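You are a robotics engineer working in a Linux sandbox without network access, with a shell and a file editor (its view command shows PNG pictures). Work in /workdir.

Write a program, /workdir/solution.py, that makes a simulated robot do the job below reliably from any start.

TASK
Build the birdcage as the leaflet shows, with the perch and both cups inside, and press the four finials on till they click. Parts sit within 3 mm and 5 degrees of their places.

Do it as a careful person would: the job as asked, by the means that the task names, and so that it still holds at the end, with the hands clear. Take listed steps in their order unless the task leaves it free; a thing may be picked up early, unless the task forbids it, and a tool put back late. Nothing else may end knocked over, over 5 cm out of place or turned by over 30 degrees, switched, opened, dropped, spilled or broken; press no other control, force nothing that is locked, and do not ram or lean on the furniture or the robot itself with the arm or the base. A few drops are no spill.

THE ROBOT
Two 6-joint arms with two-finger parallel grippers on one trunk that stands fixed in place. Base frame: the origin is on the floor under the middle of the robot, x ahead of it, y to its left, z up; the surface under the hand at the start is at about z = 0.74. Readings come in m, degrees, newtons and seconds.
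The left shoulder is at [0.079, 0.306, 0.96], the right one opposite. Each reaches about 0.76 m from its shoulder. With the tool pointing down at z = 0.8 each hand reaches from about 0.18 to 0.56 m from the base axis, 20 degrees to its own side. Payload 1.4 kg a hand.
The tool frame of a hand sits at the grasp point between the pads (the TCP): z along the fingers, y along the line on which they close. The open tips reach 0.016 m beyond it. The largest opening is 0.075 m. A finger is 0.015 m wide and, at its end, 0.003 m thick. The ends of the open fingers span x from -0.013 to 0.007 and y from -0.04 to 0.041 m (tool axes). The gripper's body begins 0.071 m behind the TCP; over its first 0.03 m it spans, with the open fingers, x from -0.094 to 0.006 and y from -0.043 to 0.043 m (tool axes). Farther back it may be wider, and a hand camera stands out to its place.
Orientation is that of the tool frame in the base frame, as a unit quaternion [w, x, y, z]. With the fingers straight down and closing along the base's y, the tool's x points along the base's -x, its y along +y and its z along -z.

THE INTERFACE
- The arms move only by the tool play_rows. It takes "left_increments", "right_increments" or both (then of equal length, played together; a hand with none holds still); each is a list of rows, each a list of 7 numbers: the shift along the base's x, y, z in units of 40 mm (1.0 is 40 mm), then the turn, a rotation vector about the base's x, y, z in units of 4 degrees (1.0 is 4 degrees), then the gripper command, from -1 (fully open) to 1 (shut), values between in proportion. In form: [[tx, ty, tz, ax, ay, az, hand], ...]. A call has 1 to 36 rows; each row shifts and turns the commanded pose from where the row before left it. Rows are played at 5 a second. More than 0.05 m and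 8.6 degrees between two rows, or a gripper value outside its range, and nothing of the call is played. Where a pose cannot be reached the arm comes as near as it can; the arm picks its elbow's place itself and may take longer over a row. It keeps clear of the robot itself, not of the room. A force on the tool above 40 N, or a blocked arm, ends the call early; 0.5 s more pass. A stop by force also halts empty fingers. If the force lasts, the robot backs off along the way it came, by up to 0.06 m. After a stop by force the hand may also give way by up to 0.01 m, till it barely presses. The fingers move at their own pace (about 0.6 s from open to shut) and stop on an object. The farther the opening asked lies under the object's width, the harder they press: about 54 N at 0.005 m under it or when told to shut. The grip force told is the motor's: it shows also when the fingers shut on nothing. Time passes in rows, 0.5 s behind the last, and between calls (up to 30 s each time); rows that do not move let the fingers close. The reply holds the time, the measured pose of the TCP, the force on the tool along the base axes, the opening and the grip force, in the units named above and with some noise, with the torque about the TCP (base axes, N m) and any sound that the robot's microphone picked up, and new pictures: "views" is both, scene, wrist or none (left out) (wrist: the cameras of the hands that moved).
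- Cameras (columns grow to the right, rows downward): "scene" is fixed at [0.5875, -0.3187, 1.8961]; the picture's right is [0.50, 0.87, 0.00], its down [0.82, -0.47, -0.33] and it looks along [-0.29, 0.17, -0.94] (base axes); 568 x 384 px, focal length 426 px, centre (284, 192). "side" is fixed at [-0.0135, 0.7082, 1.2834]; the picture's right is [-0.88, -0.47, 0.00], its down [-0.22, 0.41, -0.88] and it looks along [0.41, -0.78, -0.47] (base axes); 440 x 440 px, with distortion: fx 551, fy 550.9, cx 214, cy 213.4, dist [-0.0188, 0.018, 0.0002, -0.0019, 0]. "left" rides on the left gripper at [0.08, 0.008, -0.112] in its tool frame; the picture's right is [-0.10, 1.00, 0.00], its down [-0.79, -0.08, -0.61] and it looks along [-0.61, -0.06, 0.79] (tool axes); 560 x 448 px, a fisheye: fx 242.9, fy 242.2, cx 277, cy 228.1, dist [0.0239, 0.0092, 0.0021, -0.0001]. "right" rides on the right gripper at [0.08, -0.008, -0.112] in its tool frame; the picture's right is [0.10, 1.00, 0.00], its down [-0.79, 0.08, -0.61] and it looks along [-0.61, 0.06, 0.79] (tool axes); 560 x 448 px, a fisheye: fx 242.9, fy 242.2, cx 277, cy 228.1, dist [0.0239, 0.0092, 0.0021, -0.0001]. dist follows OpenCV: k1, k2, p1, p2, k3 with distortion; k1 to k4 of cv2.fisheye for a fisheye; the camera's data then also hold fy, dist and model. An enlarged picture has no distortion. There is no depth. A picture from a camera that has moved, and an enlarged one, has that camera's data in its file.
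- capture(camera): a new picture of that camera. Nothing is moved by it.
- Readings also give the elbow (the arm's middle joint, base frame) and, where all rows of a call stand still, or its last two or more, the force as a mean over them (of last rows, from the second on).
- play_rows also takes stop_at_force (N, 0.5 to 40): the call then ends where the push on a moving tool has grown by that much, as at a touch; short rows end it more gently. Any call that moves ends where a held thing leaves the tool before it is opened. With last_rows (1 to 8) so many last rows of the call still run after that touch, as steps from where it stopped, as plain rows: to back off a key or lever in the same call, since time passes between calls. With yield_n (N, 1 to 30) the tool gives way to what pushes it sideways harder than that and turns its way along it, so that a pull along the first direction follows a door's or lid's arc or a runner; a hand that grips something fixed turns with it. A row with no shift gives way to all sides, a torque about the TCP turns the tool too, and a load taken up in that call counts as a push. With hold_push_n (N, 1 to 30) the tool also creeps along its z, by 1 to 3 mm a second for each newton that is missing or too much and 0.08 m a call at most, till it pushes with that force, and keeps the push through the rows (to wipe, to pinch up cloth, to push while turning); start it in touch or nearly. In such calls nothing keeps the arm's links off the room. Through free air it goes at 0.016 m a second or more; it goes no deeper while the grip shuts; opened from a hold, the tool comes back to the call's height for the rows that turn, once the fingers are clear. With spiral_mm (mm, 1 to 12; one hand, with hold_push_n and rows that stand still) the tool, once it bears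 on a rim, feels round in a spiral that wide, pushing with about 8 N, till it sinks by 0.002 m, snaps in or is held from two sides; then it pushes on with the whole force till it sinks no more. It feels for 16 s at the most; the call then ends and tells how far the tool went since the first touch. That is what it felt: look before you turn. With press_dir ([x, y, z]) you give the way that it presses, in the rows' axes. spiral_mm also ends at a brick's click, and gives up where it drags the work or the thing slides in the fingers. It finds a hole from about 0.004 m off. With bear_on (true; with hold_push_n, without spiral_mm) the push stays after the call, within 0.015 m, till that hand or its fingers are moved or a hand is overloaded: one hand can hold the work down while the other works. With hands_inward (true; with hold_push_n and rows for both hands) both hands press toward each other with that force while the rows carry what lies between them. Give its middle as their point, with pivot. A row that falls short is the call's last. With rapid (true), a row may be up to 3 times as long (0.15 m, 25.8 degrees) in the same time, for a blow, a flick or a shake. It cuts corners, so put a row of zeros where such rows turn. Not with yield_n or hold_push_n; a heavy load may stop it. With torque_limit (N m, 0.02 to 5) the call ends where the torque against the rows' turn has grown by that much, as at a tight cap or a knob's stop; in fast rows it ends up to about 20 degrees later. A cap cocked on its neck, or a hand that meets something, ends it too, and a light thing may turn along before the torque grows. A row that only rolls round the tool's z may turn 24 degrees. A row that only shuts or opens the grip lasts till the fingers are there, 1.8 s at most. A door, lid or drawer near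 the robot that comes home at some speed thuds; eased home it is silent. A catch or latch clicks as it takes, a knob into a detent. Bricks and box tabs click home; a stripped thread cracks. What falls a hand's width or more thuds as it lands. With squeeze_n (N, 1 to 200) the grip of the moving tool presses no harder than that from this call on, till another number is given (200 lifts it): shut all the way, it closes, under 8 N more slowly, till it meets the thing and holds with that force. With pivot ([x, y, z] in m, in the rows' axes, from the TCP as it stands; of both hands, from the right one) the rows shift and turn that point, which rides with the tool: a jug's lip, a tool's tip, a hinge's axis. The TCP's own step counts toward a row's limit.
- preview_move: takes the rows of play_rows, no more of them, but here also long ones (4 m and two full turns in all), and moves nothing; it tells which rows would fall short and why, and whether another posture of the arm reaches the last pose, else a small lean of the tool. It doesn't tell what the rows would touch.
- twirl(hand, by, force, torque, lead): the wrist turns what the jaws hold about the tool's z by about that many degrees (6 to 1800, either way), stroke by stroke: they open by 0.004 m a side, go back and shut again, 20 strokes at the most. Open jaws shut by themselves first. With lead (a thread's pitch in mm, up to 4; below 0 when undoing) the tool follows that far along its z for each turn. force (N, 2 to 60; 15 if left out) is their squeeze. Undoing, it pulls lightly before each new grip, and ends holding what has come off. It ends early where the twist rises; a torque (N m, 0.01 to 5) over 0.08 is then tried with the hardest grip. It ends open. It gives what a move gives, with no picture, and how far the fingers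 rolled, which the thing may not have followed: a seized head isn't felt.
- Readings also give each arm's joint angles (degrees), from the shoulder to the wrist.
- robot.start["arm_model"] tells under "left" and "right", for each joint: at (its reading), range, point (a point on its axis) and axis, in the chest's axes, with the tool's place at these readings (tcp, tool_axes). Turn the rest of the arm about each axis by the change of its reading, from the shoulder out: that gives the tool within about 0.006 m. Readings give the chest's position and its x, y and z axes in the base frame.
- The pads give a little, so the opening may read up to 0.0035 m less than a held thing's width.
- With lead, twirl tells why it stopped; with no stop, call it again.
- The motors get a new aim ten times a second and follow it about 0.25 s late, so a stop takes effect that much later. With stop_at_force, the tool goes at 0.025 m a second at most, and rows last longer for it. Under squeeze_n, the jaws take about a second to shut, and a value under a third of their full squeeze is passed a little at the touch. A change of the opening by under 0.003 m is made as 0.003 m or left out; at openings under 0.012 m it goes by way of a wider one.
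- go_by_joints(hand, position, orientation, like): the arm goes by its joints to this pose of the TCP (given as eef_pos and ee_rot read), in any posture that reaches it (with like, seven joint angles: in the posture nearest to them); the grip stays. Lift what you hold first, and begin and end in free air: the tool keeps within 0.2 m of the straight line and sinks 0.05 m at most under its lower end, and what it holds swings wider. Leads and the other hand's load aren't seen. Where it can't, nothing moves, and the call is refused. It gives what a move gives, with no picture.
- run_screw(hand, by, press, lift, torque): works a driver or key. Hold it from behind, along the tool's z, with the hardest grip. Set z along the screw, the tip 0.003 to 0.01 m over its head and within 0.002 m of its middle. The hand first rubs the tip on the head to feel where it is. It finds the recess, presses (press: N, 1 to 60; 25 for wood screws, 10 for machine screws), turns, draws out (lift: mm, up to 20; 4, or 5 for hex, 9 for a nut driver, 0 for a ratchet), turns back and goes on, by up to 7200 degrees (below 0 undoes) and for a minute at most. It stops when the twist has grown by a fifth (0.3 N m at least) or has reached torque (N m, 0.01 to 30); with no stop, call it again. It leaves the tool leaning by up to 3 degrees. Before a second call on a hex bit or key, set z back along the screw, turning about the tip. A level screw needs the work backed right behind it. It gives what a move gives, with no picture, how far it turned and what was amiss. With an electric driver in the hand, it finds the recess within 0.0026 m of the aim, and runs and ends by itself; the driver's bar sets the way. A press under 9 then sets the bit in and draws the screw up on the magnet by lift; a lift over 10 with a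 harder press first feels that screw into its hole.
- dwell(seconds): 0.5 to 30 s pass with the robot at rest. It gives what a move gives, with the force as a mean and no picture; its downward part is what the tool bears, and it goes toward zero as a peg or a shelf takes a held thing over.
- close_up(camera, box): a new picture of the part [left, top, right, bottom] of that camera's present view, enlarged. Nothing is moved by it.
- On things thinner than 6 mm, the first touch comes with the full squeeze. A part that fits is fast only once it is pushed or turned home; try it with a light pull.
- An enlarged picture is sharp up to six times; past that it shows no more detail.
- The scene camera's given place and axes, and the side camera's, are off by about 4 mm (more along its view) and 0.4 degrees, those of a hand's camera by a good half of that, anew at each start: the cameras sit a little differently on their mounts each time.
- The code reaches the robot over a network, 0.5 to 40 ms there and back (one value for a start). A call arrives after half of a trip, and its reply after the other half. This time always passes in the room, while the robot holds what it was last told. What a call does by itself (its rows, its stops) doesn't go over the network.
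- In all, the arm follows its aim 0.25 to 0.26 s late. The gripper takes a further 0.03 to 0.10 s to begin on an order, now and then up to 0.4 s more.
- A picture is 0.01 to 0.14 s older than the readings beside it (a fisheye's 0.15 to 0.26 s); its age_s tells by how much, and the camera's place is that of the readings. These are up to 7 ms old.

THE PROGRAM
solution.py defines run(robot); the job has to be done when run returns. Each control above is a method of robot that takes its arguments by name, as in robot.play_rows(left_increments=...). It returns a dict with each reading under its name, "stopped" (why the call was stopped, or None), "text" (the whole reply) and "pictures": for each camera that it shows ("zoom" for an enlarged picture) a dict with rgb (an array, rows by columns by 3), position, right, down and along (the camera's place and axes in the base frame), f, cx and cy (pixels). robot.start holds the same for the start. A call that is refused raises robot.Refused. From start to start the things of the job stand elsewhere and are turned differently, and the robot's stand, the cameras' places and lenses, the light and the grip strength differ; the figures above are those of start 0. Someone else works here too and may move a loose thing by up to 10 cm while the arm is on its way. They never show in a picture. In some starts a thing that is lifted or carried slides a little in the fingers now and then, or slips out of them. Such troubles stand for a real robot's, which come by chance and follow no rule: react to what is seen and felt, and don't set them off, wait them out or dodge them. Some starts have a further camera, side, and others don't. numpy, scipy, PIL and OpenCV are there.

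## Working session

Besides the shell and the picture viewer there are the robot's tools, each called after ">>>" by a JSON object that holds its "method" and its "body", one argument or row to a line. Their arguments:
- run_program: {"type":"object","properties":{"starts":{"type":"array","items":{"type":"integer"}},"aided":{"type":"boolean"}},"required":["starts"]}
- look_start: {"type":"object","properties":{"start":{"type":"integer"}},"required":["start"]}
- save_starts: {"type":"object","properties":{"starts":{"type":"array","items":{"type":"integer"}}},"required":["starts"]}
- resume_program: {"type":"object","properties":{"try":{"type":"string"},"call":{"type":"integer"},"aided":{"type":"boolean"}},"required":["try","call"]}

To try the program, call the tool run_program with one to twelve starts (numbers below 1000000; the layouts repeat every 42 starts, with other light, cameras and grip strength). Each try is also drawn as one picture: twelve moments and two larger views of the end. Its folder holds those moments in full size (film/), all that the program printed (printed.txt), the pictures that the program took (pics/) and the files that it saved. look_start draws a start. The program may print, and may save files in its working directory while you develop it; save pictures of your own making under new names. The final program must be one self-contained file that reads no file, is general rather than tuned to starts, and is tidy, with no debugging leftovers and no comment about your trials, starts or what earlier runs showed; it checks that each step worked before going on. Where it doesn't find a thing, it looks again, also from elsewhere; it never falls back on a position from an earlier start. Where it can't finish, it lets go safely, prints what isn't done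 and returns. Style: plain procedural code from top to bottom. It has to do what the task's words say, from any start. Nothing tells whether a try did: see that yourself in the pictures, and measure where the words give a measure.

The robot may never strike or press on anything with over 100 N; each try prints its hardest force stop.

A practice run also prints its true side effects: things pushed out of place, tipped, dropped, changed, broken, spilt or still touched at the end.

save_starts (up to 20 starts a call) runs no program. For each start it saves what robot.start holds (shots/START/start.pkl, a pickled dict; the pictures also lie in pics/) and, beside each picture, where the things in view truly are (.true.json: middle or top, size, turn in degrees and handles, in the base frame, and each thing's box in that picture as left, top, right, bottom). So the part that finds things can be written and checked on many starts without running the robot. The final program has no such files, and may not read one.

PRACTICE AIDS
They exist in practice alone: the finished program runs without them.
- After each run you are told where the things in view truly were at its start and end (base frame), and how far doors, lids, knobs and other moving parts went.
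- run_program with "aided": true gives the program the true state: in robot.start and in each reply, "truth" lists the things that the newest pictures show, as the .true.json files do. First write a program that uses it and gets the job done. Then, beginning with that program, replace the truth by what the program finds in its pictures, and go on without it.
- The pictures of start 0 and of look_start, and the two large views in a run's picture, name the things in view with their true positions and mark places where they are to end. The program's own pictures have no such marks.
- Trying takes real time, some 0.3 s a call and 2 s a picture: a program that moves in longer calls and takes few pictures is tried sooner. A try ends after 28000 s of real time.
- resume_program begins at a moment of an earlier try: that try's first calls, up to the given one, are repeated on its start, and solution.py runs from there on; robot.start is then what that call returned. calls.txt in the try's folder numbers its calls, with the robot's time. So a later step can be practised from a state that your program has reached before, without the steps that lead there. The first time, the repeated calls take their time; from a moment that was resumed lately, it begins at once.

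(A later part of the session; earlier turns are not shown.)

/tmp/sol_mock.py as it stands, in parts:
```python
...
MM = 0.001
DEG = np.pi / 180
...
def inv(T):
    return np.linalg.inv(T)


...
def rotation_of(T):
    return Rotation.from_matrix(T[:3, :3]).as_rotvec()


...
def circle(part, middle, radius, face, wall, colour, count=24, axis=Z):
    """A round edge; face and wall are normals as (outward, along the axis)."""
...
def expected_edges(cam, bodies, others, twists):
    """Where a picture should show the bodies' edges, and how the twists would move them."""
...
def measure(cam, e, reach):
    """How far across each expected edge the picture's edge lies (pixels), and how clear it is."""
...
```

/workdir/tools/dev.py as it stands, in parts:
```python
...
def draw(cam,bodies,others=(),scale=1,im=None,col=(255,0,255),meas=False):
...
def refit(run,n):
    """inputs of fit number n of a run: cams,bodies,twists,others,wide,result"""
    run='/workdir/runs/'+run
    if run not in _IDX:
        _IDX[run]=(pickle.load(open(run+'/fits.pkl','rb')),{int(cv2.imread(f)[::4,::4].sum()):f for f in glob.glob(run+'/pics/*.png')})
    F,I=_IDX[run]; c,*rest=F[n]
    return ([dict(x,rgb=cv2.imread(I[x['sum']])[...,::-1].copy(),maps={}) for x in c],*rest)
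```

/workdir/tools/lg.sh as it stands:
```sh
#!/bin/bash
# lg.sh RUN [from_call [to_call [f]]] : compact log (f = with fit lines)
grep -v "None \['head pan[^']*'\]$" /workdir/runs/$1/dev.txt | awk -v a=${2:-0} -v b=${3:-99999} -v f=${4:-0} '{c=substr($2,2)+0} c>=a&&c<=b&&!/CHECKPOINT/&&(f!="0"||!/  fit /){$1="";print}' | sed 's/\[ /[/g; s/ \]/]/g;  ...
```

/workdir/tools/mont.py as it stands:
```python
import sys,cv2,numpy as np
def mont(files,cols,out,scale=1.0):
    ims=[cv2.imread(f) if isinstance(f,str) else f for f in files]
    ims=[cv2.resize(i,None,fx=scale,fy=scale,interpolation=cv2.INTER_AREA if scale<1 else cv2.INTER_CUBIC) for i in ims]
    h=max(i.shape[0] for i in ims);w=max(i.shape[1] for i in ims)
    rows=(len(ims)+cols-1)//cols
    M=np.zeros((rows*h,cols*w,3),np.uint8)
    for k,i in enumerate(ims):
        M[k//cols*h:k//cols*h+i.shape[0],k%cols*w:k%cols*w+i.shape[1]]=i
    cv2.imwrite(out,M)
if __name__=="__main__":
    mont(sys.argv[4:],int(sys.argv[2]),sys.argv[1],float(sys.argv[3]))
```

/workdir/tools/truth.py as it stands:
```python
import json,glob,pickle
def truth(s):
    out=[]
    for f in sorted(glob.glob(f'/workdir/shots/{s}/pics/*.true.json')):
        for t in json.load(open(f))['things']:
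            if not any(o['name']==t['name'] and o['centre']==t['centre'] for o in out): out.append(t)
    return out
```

View /tmp/m.png

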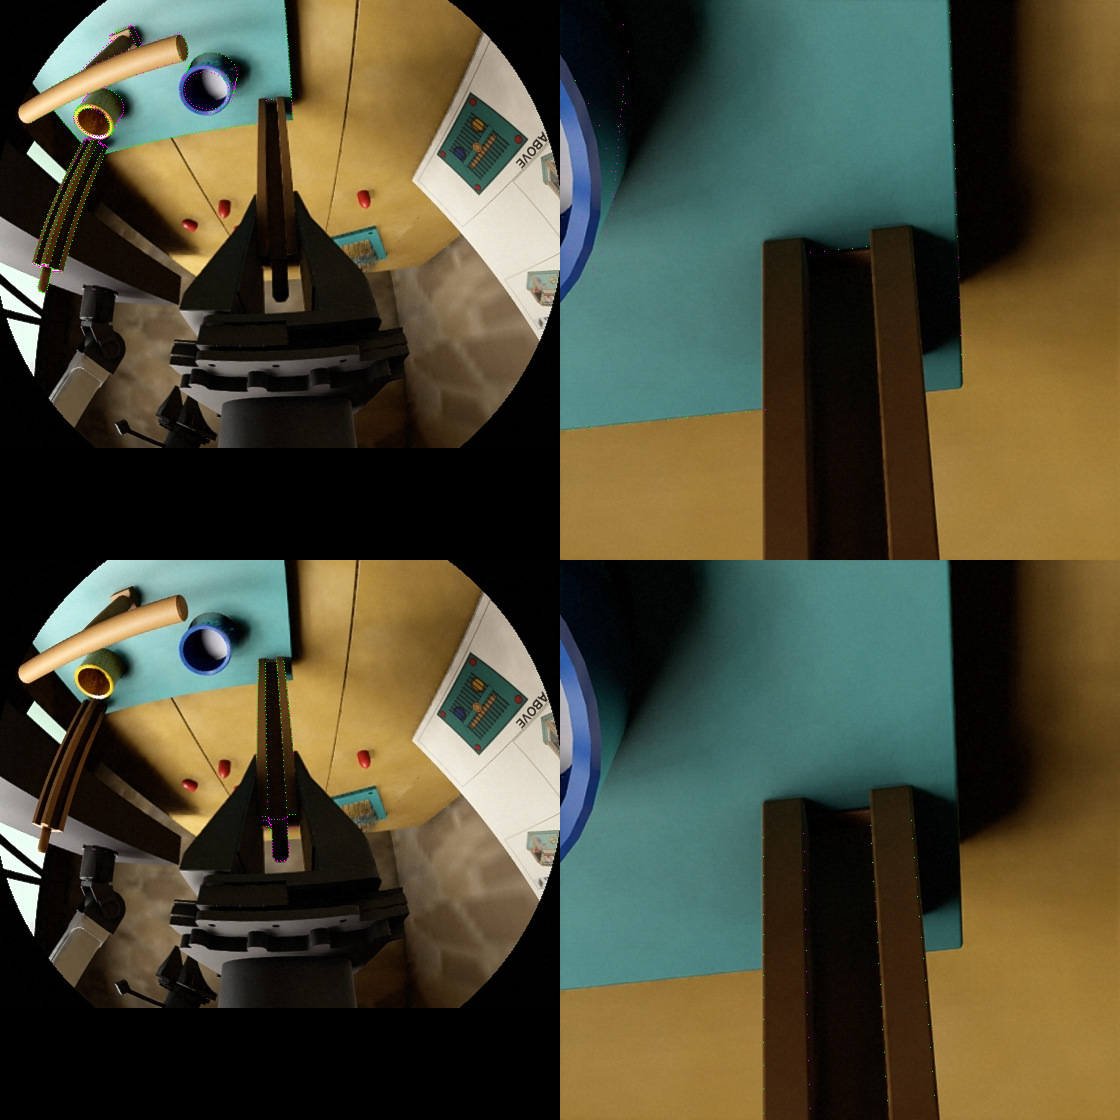

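View /tmp/m2.png

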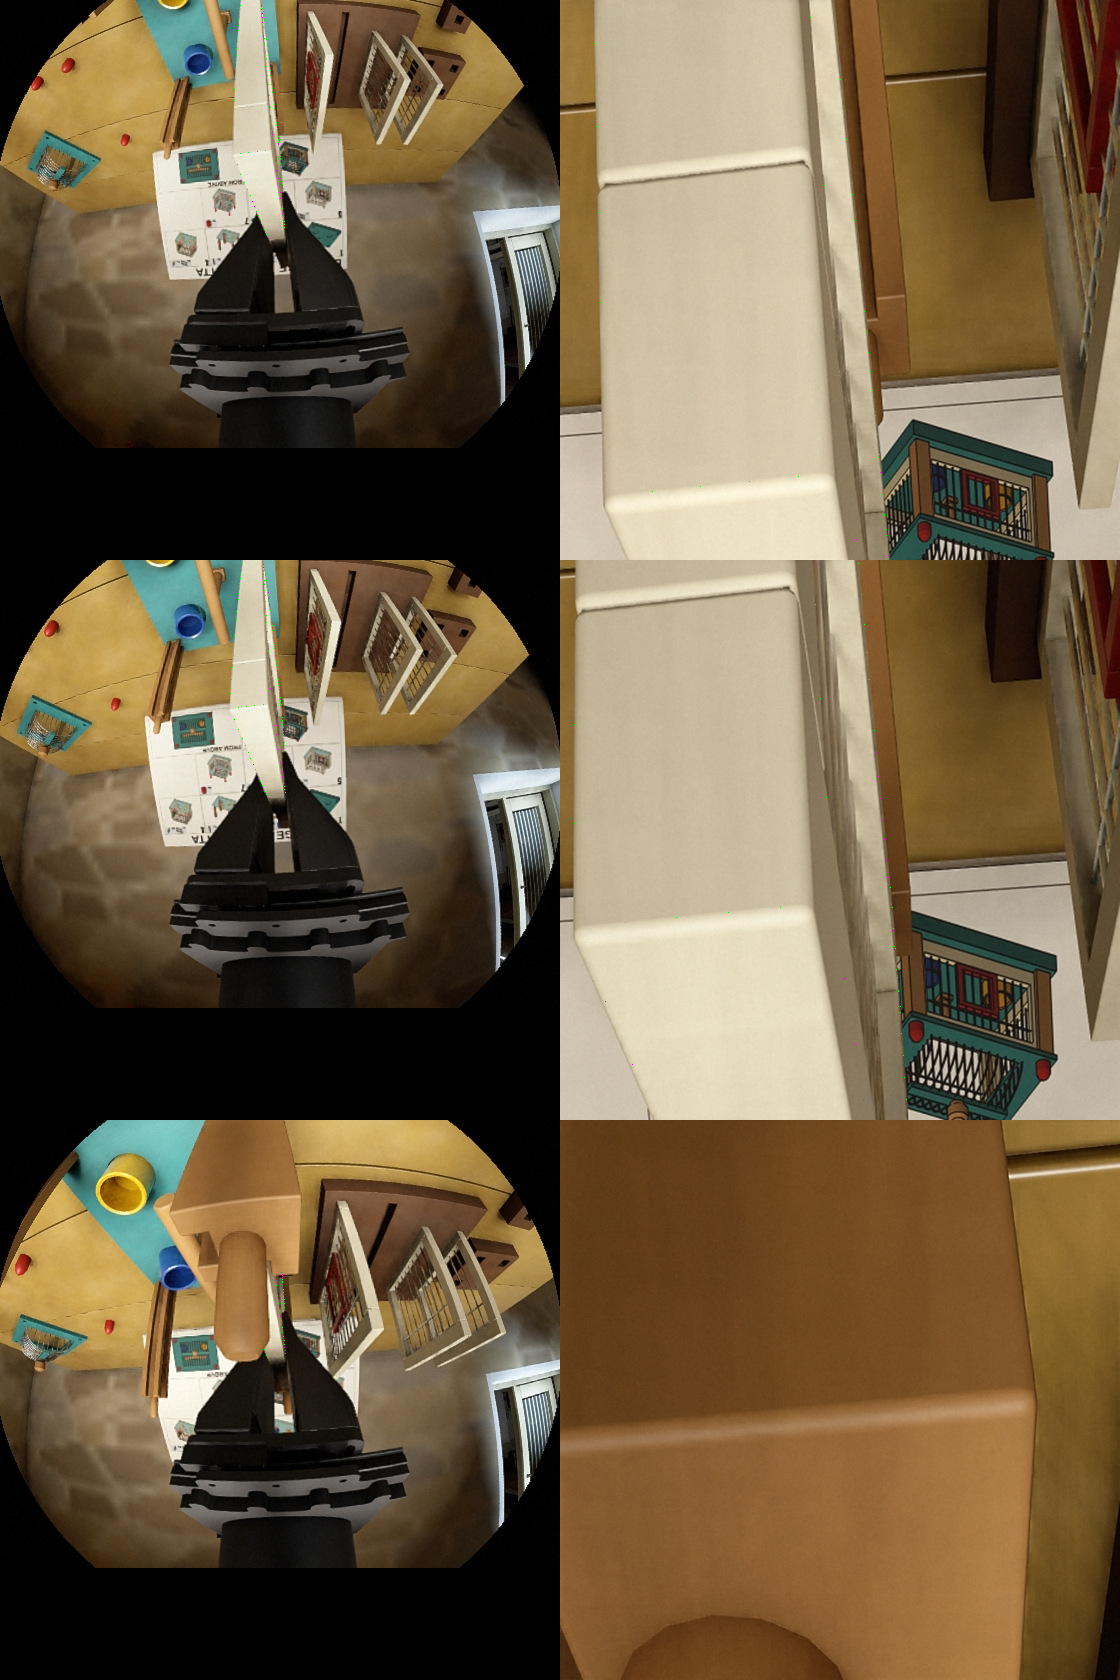

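```bash
cd /workdir; cat > tools/mv.py <<'E'
exec(open('/workdir/tools/dev.py').read())
run,h,a,b=sys.argv[1],sys.argv[2],int(sys.argv[3]),int(sys.argv[4]); z=None
np.set_printoptions(precision=1,suppress=True,linewidth=200)
for c,m in pickle.load(open(f'/workdir/runs/{run}/moves.pkl','rb')):
    if a<=c<=b:
        A,R,F,Q=m[h]; z=R[:3,3] if z is None else z
        print(c,'aim',(A[:3,3]-z)/MM,'at',(R[:3,3]-z)/MM,'rot',rotation_of(R@inv(A))/DEG,'F',*F)
E
python3 tools/mv.py 014_start7 left 619 656;  tools/lg.sh 014_start0 30 | grep -v 'held' | awk '/TAKE seed/{p=1} p||/TAKE|TROUB|False/' | head -120 | cut -c1-110
```

```text
620 aim [-0.8 -0.2  0.3] at [0. 0. 0.] rot [ 0.3 -0.1  0.2] F -1.7 3.8 -3.7
621 aim [-0.8 -0.3 -2.6] at [ 0.  -0.1 -2.8] rot [0.4 0.  0.1] F 0.2 -0.8 0.4
622 aim [-0.8 -0.3 -5.5] at [-0.1  0.4 -6.4] rot [0.4 0.  0.3] F 0.1 -1.4 -0.3
623 aim [-0.8 -0.4 -8.5] at [ 0.2  0.5 -8.6] rot [0.4 0.  0.3] F 0.6 -1.2 1.0
624 aim [ -0.8  -0.5 -11.4] at [ -0.1   0.  -12. ] rot [0.4 0.  0.1] F 0.3 -1.8 1.0
625 aim [ -0.8  -0.5 -14.3] at [ -0.4   0.  -14.6] rot [0.6 0.  0.2] F 1.6 -1.3 0.5
626 aim [ -0.8  -0.6 -17.2] at [ -0.2   0.5 -18. ] rot [0.6 0.  0.2] F 1.0 -1.7 0.6
627 aim [ -0.8  -0.7 -20.2] at [  1.6  -0.7 -19.5] rot [ 0.3 -0.7  0.2] F 0.7 -1.6 1.9
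628 aim [ -0.7  -0.7 -23.1] at [  4.3  -0.5 -20.9] rot [ 0.1 -1.4  0.7] F -1.1 -0.2 5.8
629 aim [ -0.7  -0.8 -26. ] at [  4.9  -0.4 -22.4] rot [-0.1 -1.8  0.6] F -0.8 -2.2 7.2
632 aim [-10.7  -1.4 -24.5] at [ -9.1   0.  -26.1] rot [0.5 0.2 0.1] F 1.3 -2.0 2.3
633 aim [-10.7  -1.5 -26. ] at [ -9.4   0.5 -26.9] rot [0.4 0.1 0. ] F 0.2 -0.3 0.8
636 aim [  2.6  -4.2 -31.7] at [  4.   -2.5 -33.1] rot [0.4 0.  0.3] F 0.7 -1.4 1.1
637 aim [  2.6  -4.3 -33.8] at [  3.2  -2.5 -36. ] rot [0.4 0.1 0.2] F 0.6 -0.6 1.6
638 aim [  2.6  -4.3 -36. ] at [  3.   -2.8 -37.7] rot [0.3 0.1 0.1] F 1.5 -1.3 0.6
639 aim [ -4.1  -2.2 -35.4] at [ -4.8  -0.6 -37.4] rot [0.3 0.3 0.1] F 2.9 -3.6 1.3
640 aim [  -3.9   -4.7 -148. ] at [  -5.5   -3.7 -150.8] rot [ 0.3  0.6 -0.2] F -1.0 0.1 1.5
641 aim [  -3.9   -4.8 -150.6] at [  -5.4   -3.5 -152.2] rot [ 0.3  0.6 -0. ] F -2.9 2.1 4.5
642 aim [  -3.9   -4.8 -153.2] at [  -5.5   -2.9 -152.8] rot [ 0.5  0.3 -0.1] F -4.2 -2.2 9.3
643 aim [  -3.9   -4.9 -155.8] at [  -5.7   -3.1 -153.6] rot [ 0.5  0.2 -0.1] F -6.2 0.9 14.2
644 aim [  -3.9   -4.8 -150.2] at [  -5.1   -3.  -152.1] rot [ 0.2  0.3 -0.1] F -3.0 0.8 1.6
647 aim [  -2.2   -5.3 -149.2] at [  -4.2   -3.7 -151.3] rot [ 0.5  0.8 -0.2] F -2.0 2.0 -0.5
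648 aim [  -2.2   -5.3 -152.1] at [  -4.7   -3.5 -152.1] rot [ 0.6  0.6 -0.3] F -2.4 -0.3 6.9
649 aim [  -2.2   -5.4 -155. ] at [  -5.2   -3.4 -153.2] rot [ 0.8  0.4 -0.2] F -6.0 0.1 13.0
650 aim [  -2.2   -5.3 -150. ] at [  -4.7   -3.6 -152.3] rot [ 0.6  0.6 -0.3] F -5.4 2.6 3.9
653 aim [   0.3   -6.6 -149. ] at [  -3.9   -4.4 -151.7] rot [ 0.8  0.9 -0.6] F -2.9 0.1 6.0
654 aim [   0.3   -6.6 -151.8] at [  -3.7   -4.2 -152.1] rot [ 0.8  0.9 -0.6] F -4.8 0.0 9.1
655 aim [   0.3   -6.7 -154.7] at [  -3.4   -3.7 -153.2] rot [ 0.9  0.9 -0.5] F -6.6 0.0 15.0
656 aim [   0.3   -6.6 -148.8] at [  -3.2   -4.3 -151.8] rot [ 0.8  0.9 -0.6] F -5.6 1.9 2.8
#53 TAKE finial 2 left 2.54 [-59 38 113 -2 -27 44]>[-58 42 116 44 19 30] to [240 160 743]/90
#78 REST finial 2 False
#89 TAKE finial 2 right 2.54 [8 63 60 54 8 -44]>[-10 58 68 58 11 -97] to [520 -410 749]/90
#109 TAKE finial 2 right 2.60 [-1 59 72 51 -45 93]>[0 64 73 47 -34 -87] to [520 -440 742]/-90
#128 REST finial 2 False
#139 TAKE finial 3 right 2.56 [6 35 125 -17 -6 11]>[-40 46 108 49 23 50] to [320 -400 743]/90
#158 TAKE finial 4 right 2.67 [6 35 125 -17 -6 11]>[-13 58 81 51 30 78] to [480 -280 743]/90
#161 REST finial 4 False
#161 TROUBLE the finial 4 does not lie as it seemed
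#177 TAKE floor left 3.05 [-50 71 40 69 -1 -44]>[-59 55 73 53 6 33] to [320 -60 740]/180
#195 TAKE seed cup right 4.00 [2 21 134 24 10 -69]>[39 44 90 43 -7 57] to [371 -33 756]/-90
#199 TROUBLE the seed cup is not where it was
#206 TAKE seed cup right 4.00 [7 25 128 28 -9 85]>[42 44 91 42 9 -45] to [371 -33 756]/165
#217 load [-.1 2.1 -.2] [1.1 -0 0]
#220 miss [-1.88 2.1 0] [-1.9 2.1 8.3] [1.5 -0 .3] F [-3.1 -1.6 -.1]
#224 IN [.4 2.1 -7.4] [.6 .1 .3] F [.8 .9 1.5]
#230 miss [.35 1.61 0] [.4 1.2 .5] [-.3 -.2 .3] F [-1.5 1.2 6.4]
#230 LETGO seed cup [.4 1.2 .5] [-.3 -.2 .3] [-1.5 1.2 6.4]
#234 SITS seed cup True
#234 TAKE water cup right 4.00 [-12 34 112 32 -8 66]>[52 32 111 33 7 -34] to [273 -33 756]/165
#245 load [-0 1.3 .2] [.6 -.4 0]
#248 miss [1 2.19 0] [1 2.2 8.2] [1.5 -.2 .2] F [1.2 1.5 -.5]
#252 IN [-.6 2.8 -5.6] [.5 .3 .3] F [.8 .9 4.9]
#257 miss [-.36 2.47 0] [-.4 2.5 .3] [.4 0 .3] F [-.8 -1.2 1.3]
#257 LETGO water cup [-.4 2.5 .3] [.4 0 .3] [-.8 -1.2 1.3]
#260 SITS water cup True
#260 TAKE perch left 4.00 [-4 3 140 35 13 -92]>[-56 45 76 50 11 -54] to [322 -80 764]/-0
#272 load [.9 0 1.1] [.1 .7 0]
#275 miss [1.99 1.66 0] [2 1.7 4.6] [-.3 -.2 -.3] F [-3.7 6.1 -.9]
#279 IN [.5 1.1 -7.5] [0 -.2 -.1] F [-2.7 5.3 0]
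#288 miss [-.16 -.06 0] [-.2 -.1 .1] [-.2 -.2 .1] F [-2.2 3.5 5]
#288 LETGO perch [-.2 -.1 .1] [-.2 -.2 .1] [-2.2 3.5 5]
#292 SITS perch True
#292 TAKE post 1 left 3.91 [-1 15 113 50 -22 90]>[-75 37 78 54 27 -71] to [231 -128 764]/-0
#302 load [.1 -.6 1.2] [-.3 .3 -0]
#305 miss [-1.99 .74 0] [-2 .7 7.5] [.1 .5 -.2] F [.1 -.3 .8]
#309 IN [-.1 -0 -7.3] [.1 .4 -.1] F [-1.4 1 1.3]
#318 miss [-.16 -.12 0] [-.1 -.1 -.1] [-.1 .3 -.5] F [0 -.8 5.7]
#318 LETGO post 1 [-.1 -.1 -.1] [-.1 .3 -.5] [0 -.8 5.7]
#322 SITS post 1 True
#322 TAKE post 2 left 4.00 [-0 15 112 51 -7 91]>[-63 17 108 43 -2 28] to [232 2 764]/-90
#331 load [-1.1 -1.2 1] [-.4 .5 .2]
#334 miss [2.41 .26 0] [2.4 .3 6.1] [.2 -0 -0] F [0 -1.2 .7]
#338 IN [-.9 -.5 -7.3] [-.1 .1 -.2] F [0 -.3 1.3]
#345 miss [.31 -.68 0] [.3 -.7 .1] [-0 -.1 -.2] F [-1.1 2 -.4]
#345 LETGO post 2 [.3 -.7 .1] [-0 -.1 -.2] [-1.1 2 -.4]
#348 SITS post 2 True
#348 TAKE post 4 left 3.51 [-8 28 96 58 38 -98]>[-48 47 66 37 -20 38] to [412 -129 764]/90
#358 load [-.9 -1.1 1.6] [-.3 .4 .3]
#361 miss [-1.29 .02 0] [-1.3 0 4.8] [-.3 .4 .3] F [2.7 -2.4 -.2]
#366 miss [.09 1.36 0] [.1 .7 -.8] [.6 .1 0] F [2.2 -1.5 8.6]
#369 IN [-.6 -.5 -7.6] [-.2 .1 0] F [2.4 -1.2 .2]
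#378 miss [-.23 -1.75 -0] [-.2 -1.8 -.2] [-.5 .1 .2] F [-3.6 4.1 4.1]
#378 LETGO post 4 [-.2 -1.8 -.2] [-.5 .1 .2] [-3.6 4.1 4.1]
#382 SITS post 4 True
#382 TAKE post 3 left 3.99 [-6 21 103 38 5 -5]>[-42 39 75 53 -8 49] to [412 -0 764]/180
#391 load [.3 -.9 1.2] [.1 -.2 0]
#394 miss [-.83 -2.52 0] [-.8 -2.5 5.9] [0 -.3 -.3] F [2.8 -2.5 .4]
#398 IN [-.8 -2 -6.6] [-.2 -0 -.2] F [-.3 -.8 2.1]
#407 miss [.41 -1.81 -0] [.4 -1.8 -.5] [-.3 -.1 -.2] F [-4.2 3.6 3.8]
#407 LETGO post 3 [.4 -1.8 -.5] [-.3 -.1 -.2] [-4.2 3.6 3.8]
#410 SITS post 3 True
#410 TAKE long panel right 3.59 [55 51 64 43 -31 51]>[42 -2 136 17 -25 38] to [322 -128 764]/-0
#421 load [.8 -.3 .1] [-.1 .1 -.1]
#424 miss [-1.23 -.36 0] post 4 [-1.3 -.3 26.1] [.3 -.4 -0] F [-1.7 -1.7 -2.1]
#434 IN [0 -.6 -6] [-.1 0 -0] F [0 1.2 .1]
#436 miss [-3.18 -1.08 0] post 1 [-3.2 -1.1 2.1] [-.1 0 .1] F [0 1.2 .1]
#439 IN [.8 -.7 -7.2] [-.2 0 0] F [-.9 -.1 -.2]
#448 miss [2.89 1.71 0] [2.9 1.7 .6] [.6 -.5 .3] F [-1.8 .6 -1.7]
#455 miss [3.47 .82 0] [3.5 .8 .1] [.3 -1.2 -.1] F [1.2 -.4 -.2]
#462 miss [3.73 .55 0] [3.7 .5 .1] [.3 -1.7 -.5] F [1.8 1.3 -1.7]
#470 miss [5.87 1.49 -0] [5.9 1.5 -.5] [.8 -2.9 -.7] F [-.5 0 2.9]
#477 miss [6.83 .4 -0] [6.8 .4 -.1] [.7 -3.6 -.6] F [3.5 .3 -.2]
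#478 TROUBLE the long panel does not go home
#481 load [4.1 .4 -.6] [.1 -2 0]
#484 miss [1.71 .47 0] post 4 [1.5 .5 29.5] [.4 -.8 0] F [-1.2 -2 -1.6]
#495 IN [-.3 -1.3 -7.1] [-.1 .1 .1] F [1.1 1.9 .7]
#497 miss [-3.14 -1.47 0] post 1 [-3.1 -1.5 2.9] [-.3 .5 -.1] F [1.1 1.9 .7]
#500 IN [-.1 -.4 -6.4] [-.1 .4 -0] F [1.6 1.3 .1]
#509 miss [1.7 .86 0] [1.7 .9 .8] [.4 -.1 0] F [-.1 -.2 .6]
#509 LETGO long panel [1.7 .9 .8] [.4 -.1 0] [-.1 -.2 .6]
#512 SITS long panel True
#512 TAKE short panel 1 left 3.35 [-29 5 135 0 20 -22]>[-41 34 88 28 -28 45] to [406 -67 764]/-93
#522 load [-.6 -2.6 1.3] [-1 .2 .1]
#525 miss [.75 2.47 0] post 4 [.7 2.5 25.3] [.6 -0 -.4] F [-6.5 6.4 -3.8]
#534 IN [-.7 2.2 -6.5] [.3 0 .3] F [3.1 -1.8 1.3]
#536 miss [.22 4.72 0] post 3 [.3 5.3 2.1] [.8 -.1 .2] F [3.1 -1.8 1.3]
#540 IN [-1.7 1.4 -7.7] [.3 -0 .2] F [6.4 -3.8 1.4]
#551 miss [2.02 -.61 -0] [2 -.6 -2.8] [-.5 -.3 .1] F [-2.6 2.7 2.7]
#551 LETGO short panel 1 [2 -.6 -2.8] [-.5 -.3 .1] [-2.6 2.7 2.7]
#554 SITS short panel 1 True
#554 TAKE short panel 2 left 3.83 [-20 7 128 13 12 -16]>[-64 13 116 22 -11 26] to [225 -60 764]/-93
#563 load [-1.8 -1.2 .9] [-.4 .9 -.1]
#566 miss [1.7 1.43 0] post 1 [1.4 1.1 25.9] [.3 -0 -.5] F [-1.6 5.2 -4.1]
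#575 IN [-2.2 2.3 -6.6] [.4 .3 -.3] F [1.5 -1.8 .3]
#577 miss [-.63 4.11 0] post 2 [-.6 4.1 2.9] [.9 -.2 0] F [1.5 -1.8 .3]
#580 IN [-.8 1.1 -8.2] [.5 -.1 .1] F [-.3 -2 0]
#590 miss [.52 .28 0] [.5 .3 .3] [-.1 -0 -0] F [-1.6 3.2 -.1]
#590 LETGO short panel 2 [.5 .3 .3] [-.1 -0 -0] [-1.6 3.2 -.1]
#593 SITS short panel 2 True
#593 TAKE door panel left 3.62 [-41 18 114 16 25 -35]>[-59 15 114 27 31 -50] to [317 -1 764]/-2
#604 load [-1.7 .3 1.7] [.2 .3 -0]
#607 miss [-1.4 1.17 0] post 3 [-1.2 .8 27.1] [.2 -.2 -.1] F [-2.4 4.5 -4.6]
#617 IN [-.4 .2 -7.1] [.1 .3 .1] F [2.5 -4.1 1.5]
#619 miss [-1.68 -.84 0] post 2 [-1.7 -.8 1.7] [-.1 -.3 .1] F [2.5 -4.1 1.5]
#622 IN [1.5 -.7 -6.4] [.1 -.3 .5] F [.2 -1.8 .5]
#630 miss [-1.71 .79 0] [-1.7 .8 2.6] [.1 .7 -.5] F [-2.9 1.8 1.1]
#636 miss [-1.76 .92 0] [-1.8 .9 2.7] [.1 .7 -.2] F [-3 1.9 1]
#642 miss [-1.42 .86 0] [-1.4 .9 3.1] [.2 .9 -.3] F [-4.8 3.1 .9]
#648 miss [-1.44 .87 0] [-1.4 .9 3.8] [.3 1.3 -.3] F [-3.3 2.8 .3]
#654 miss [-2.04 1.22 0] [-2 1.2 3.9] [.5 1.4 -.4] F [-5.4 2.2 2.6]
#655 TROUBLE the door panel does not go home
#657 load [0 -.3 .7] [-.1 -.3 .1]
#660 miss [1.7 -.23 0] post 3 [2.3 -.2 27] [0 0 -.3] F [-2.8 4.3 -4.1]
#670 IN [.7 1.4 -5.9] [.3 .3 -.2] F [.4 0 -.1]
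#672 miss [-3.77 1.71 0] post 2 [-3.8 1.7 3.7] [-.1 .3 0] F [.4 0 -.1]
#675 IN [-.6 -.4 -7.4] [.1 .2 .1] F [.8 -1.1 .3]
#683 miss [-1.17 .99 0] [-1.2 1 4.3] [.2 .6 -.6] F [-2.8 2.6 1.9]
#690 miss [-.55 .84 0] [-.5 .8 3.6] [.2 .2 -.6] F [-3.7 .9 3.1]
#696 miss [-.66 1.04 0] [-.7 1 4.1] [.3 .5 -.6] F [-3.8 3.2 .9]
```

```bash
cd /workdir; W=100 tools/lg.sh 014_start7 314 332 f | grep fit; W=100 tools/lg.sh 014_start7 376 404 f | grep fit | head -8; ls runs/014_start7/film
```

```text
#314 fit 296 examine<forget_moved ['finial'] x1 share .75 n 90 [3.3 0 -5.6] [-0 -0 .7]
#316 fit 297 locate<see ['floor'] x1 share .97 n 440 [-.4 2.5 .4] [.3 -0 .3]
#318 fit 298 locate<see ['floor'] x1 share .95 n 417 [-1.3 1.1 -.4] [-0 0 -.1]
#326 fit 299 see_load<check_load ['floor'] x1 share .79 n 387 [-.1 .2 -.3] [-.1 .4 0]
#326 fit 300 see_load<check_load ['floor'] x1 share .79 n 387 [-.1 .2 7.7] [-.1 .4 0]
#326 fit 301 see_load<check_load ['floor'] x1 share .79 n 387 [-.1 .2 17.7] [-.1 .4 0]
#332 fit 302 locate<see ['floor'] x1 share .81 n 424 [-3.9 -2.4 2] [.6 .7 .1]
#376 fit 319 locate<see_cage ['floor'] x1 share .73 n 581 [.4 1.3 1.2] [-0 .3 -.5]
#376 fit 320 see_load<check_load ['water cup'] x1 share .54 n 97 [.3 .8 -.2] [.4 -.6 0]
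#376 fit 321 see_load<check_load ['water cup'] x1 share .54 n 97 [.4 1.2 7.5] [.5 -.6 0]
#376 fit 322 see_load<check_load ['water cup'] x1 share .53 n 97 [.4 1.4 17.2] [.5 -.5 0]
#379 fit 323 locate<see_cage ['floor'] x2 share .71 n 596 [-.7 -.8 .4] [.2 0 .3]
#379 fit 324 see_load<miss ['water cup'] x2 share .45 n 153 [.1 1.1 -.3] [1 -.1 0]
#388 fit 325 locate<see_cage ['floor'] x2 share .68 n 573 [.4 -.5 -.2] [.1 0 -.1]
#388 fit 326 see_load<miss ['water cup'] x2 share .20 n 111 [.2 .9 .9] [-.6 .1 0]
00_0s.png
01_37s.png
02_110s.png
03_172s.png
04_254s.png
05_347s.png
06_477s.png
07_660s.png
08_857s.png
09_1059s.png
10_1239s.png
11_1423s.png
```

```bash
cd /workdir; cat > /tmp/a.py <<'E'
exec(open('tools/dev.py').read())
c=refit('014_start7',297)[0][0]['rgb'][...,::-1]; d=refit('014_start7',302)[0][0]['rgb'][...,::-1]
z=refit('014_start7',323)[0][1]['rgb'][...,::-1]; z2=refit('014_start7',326)[0][1]['rgb'][...,::-1]
up=lambda i:cv2.resize(np.ascontiguousarray(i[60:340,140:420]),None,fx=2,fy=2,interpolation=cv2.INTER_CUBIC)
g=lambda i:(255*(i/255.)**.6).astype(np.uint8)
mont([g(up(c)),g(up(d)),g(z),g(z2)],2,'/tmp/m.png')
E
python3 /tmp/a.py
```

```text
(no output)
```

View /tmp/m.png

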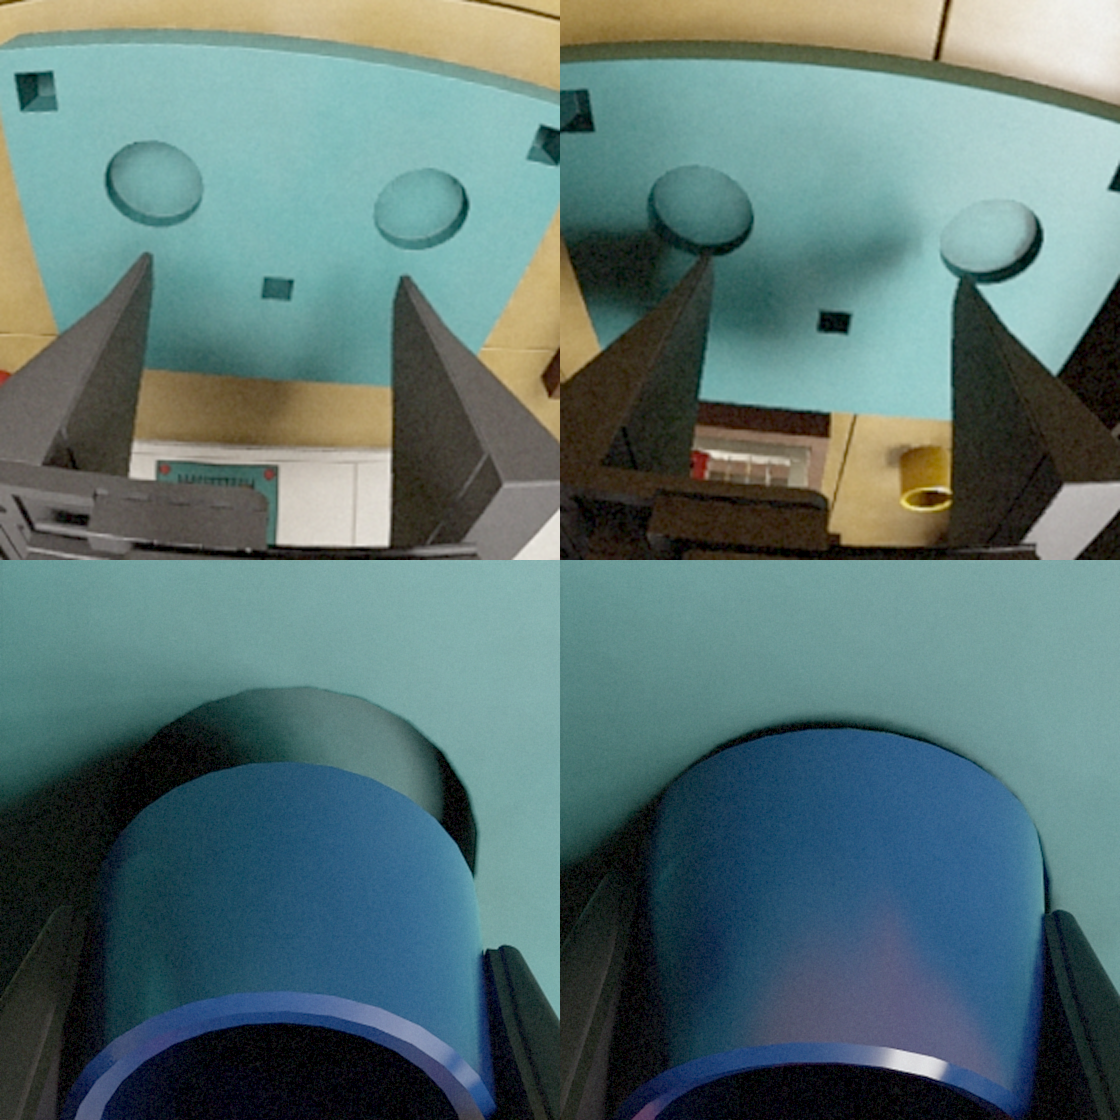

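```bash
cd /workdir; cat > /tmp/a.py <<'E'
exec(open('tools/dev.py').read())
ims=[]
for run,n in (('014_start7',324),('014_start7',326)):
    cams,b,tw,o,w,f=refit(run,n); mv=[(p,f['move']@T) for p,T in b]
    im=draw(cams[0],mv,o,4,meas=True)[520:1080,840:1400]
    ims+=[im,draw(cams[1],mv,o,1,meas=True)]
    e=expected_edges(cams[1],mv,o+cams[1]['screens'],np.eye(6)); oo,c=measure(cams[1],e,2)
    for p,a,k in zip(e['pixels'].astype(int),oo,c): cv2.circle(ims[-1],tuple(p),2,(0,255,0) if abs(a)<.9 and k>.4 else (0,0,255),-1)
mont(ims,2,'/tmp/m.png')
E
python3 /tmp/a.py
```

```text
(no output)
```

View /tmp/m.png

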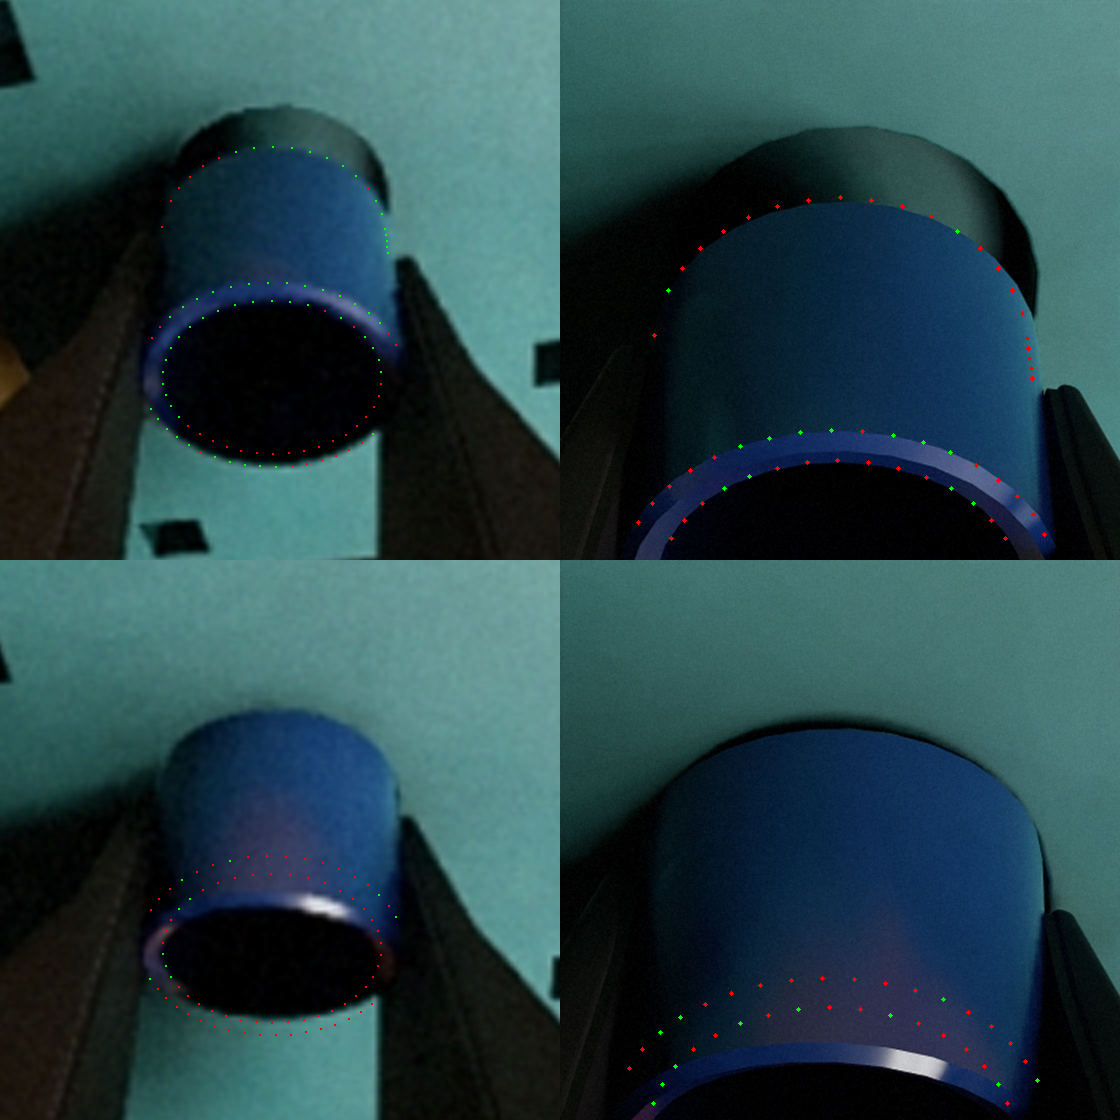

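```bash
cd /workdir; cat > /tmp/a.py <<'E'
exec(open('tools/dev.py').read())
ims=[]
for run in ('014_start7','014_start0','014_start20'):
    L=open(f'runs/{run}/dev.txt').read().split('\n')
    for i,l in enumerate(L):
        if 'REST' in l and 'False' in l:
            n=int(L[i-1].split()[3]); cams,b,tw,o,w,f=refit(run,n)
            print(run,l,[x.split('share ')[1][:4] for x in L[i-7:i] if 'share' in x])
            im=draw(cams[0],[(p,T) for p,T in b],o,1); cv2.putText(im,run[4:]+l.split()[1],(5,30),0,1,(255,255,255),2); ims.append(im)
mont(ims[:12],4,'/tmp/m.png',.6)
E
python3 /tmp/a.py; W=110 tools/lg.sh 014_start20 28 | grep -v 'held\|load' | head -70
```

```text
014_start7  128.2 #50 REST finial 1 False ['0.03', '0.02', '0.03', '0.04', '0.03', '0.04', '0.00']
014_start7  260.7 #169 REST finial 3 False ['0.23', '0.14', '0.18', '0.17', '0.17', '0.18', '0.35']
014_start0  148.6 #78 REST finial 2 False ['0.09', '0.15', '0.13', '0.13', '0.12', '0.09', '0.00']
014_start0  205.8 #128 REST finial 2 False ['0.11', '0.16', '0.14', '0.16', '0.15', '0.13', '0.00']
014_start0  242.8 #161 REST finial 4 False ['0.01', '0.03', '0.02', '0.02', '0.03', '0.03', '0.02']
#28 WORK [320 20 740]/0
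#28 TAKE finial 1 right 2.74 [46 27 126 30 12 -93]>[24 19 140 16 7 -35] to [275 -209 749]/60
#32 REST finial 1 ('[-1.7 -.2 0] [0 0 .8]', 'lies')
#45 LETGO finial 1 [-.7 .6 -1.2] [.1 .3 .4] [-2.1 -.4 15.3]
#50 REST finial 1 ('[1 -1.6 0] [-0 -0 .2]', 'lies')
#50 TAKE finial 1 right 2.67 [33 41 111 48 -7 -26]>[-2 25 144 16 52 -92] to [280 -200 743]/90
#53 REST finial 1 ('[-.7 -.2 0] [0 0 .5]', 'lies')
#69 LETGO finial 1 [-.7 -.1 -1.5] [.4 .4 -.2] [-2.3 -3.3 9.1]
#74 REST finial 1 ('[1.8 -5.5 -3.1] [20 -.1 -.3]', 'stands')
#74 TAKE finial 2 left 2.55 [-34 42 109 32 -21 -79]>[-28 24 145 8 49 -84] to [320 280 743]/60
#78 REST finial 2 ('[-3.2 -4.2 0] [-0 0 .5]', 'lies')
#94 LETGO finial 2 [.1 1.3 -1.9] [.7 .2 -0] [-3.4 -1.7 7.8]
#99 REST finial 2 ('[-3.4 -4.4 -3.1] [17.3 -10 .2]', 'stands')
#99 TAKE finial 3 right 2.67 [38 42 110 34 -49 95]>[32 49 102 33 -28 -87] to [440 -200 742]/-60
#103 REST finial 3 ('[-.3 1.4 0] [-0 0 .1]', 'lies')
#115 LETGO finial 3 [-.9 -.1 2.2] [-.1 -0 -.3] [-3.4 -.4 4.6]
#120 REST finial 3 ('[-.7 1.9 -1.6] [-8.7 -5 -.6]', 'stands')
#120 TAKE finial 4 right 2.46 [34 22 145 -18 -10 18]>[-32 36 140 28 30 53] to [240 -280 743]/90
#123 REST finial 4 ('[-1.1 2.2 0] [-0 0 .1]', 'lies')
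#136 LETGO finial 4 [-.8 .5 -.1] [.6 .3 -.3] [.3 -3.2 5.8]
#141 REST finial 4 ('[2.6 -4.3 -3.1] [20 .1 .4]', 'stands')
#150 TAKE floor left 3.04 [-23 66 53 60 -5 -114]>[-55 54 76 55 1 37] to [320 20 740]/0
#164 LETGO floor [-.8 -3.6 2] [-.9 .7 -0] [1.3 -2 5]
#168 TAKE seed cup right 3.84 [17 65 57 36 0 3]>[47 33 110 39 27 -88] to [268 -10 756]/120
#180 TROUBLE the seed cup slipped out of the fingers
#219 !! play_rows None ["right hand out of reach, approached as far as the arm can: row 8 (row 8: the arm wou
#219 TROUBLE the right arm was stopped: out of reach
#258 !! play_rows None ["right hand out of reach, approached as far as the arm can: row 8 (row 8: the arm wou
#258 TROUBLE the right arm was stopped: out of reach
#297 !! play_rows None ["right hand out of reach, approached as far as the arm can: row 8 (row 8: the arm wou
#297 TROUBLE the right arm was stopped: out of reach
#336 !! play_rows None ["right hand out of reach, approached as far as the arm can: row 8 (row 8: the arm wou
#336 TROUBLE the right arm was stopped: out of reach
#375 !! play_rows None ["right hand out of reach, approached as far as the arm can: row 8 (row 8: the arm wou
#375 TROUBLE the right arm was stopped: out of reach
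#414 !! play_rows None ["right hand out of reach, approached as far as the arm can: row 8 (row 8: the arm wou
#414 TROUBLE the right arm was stopped: out of reach
#414 TROUBLE the right arm was stopped: out of reach
#415 cpu 203.38644689999998
```

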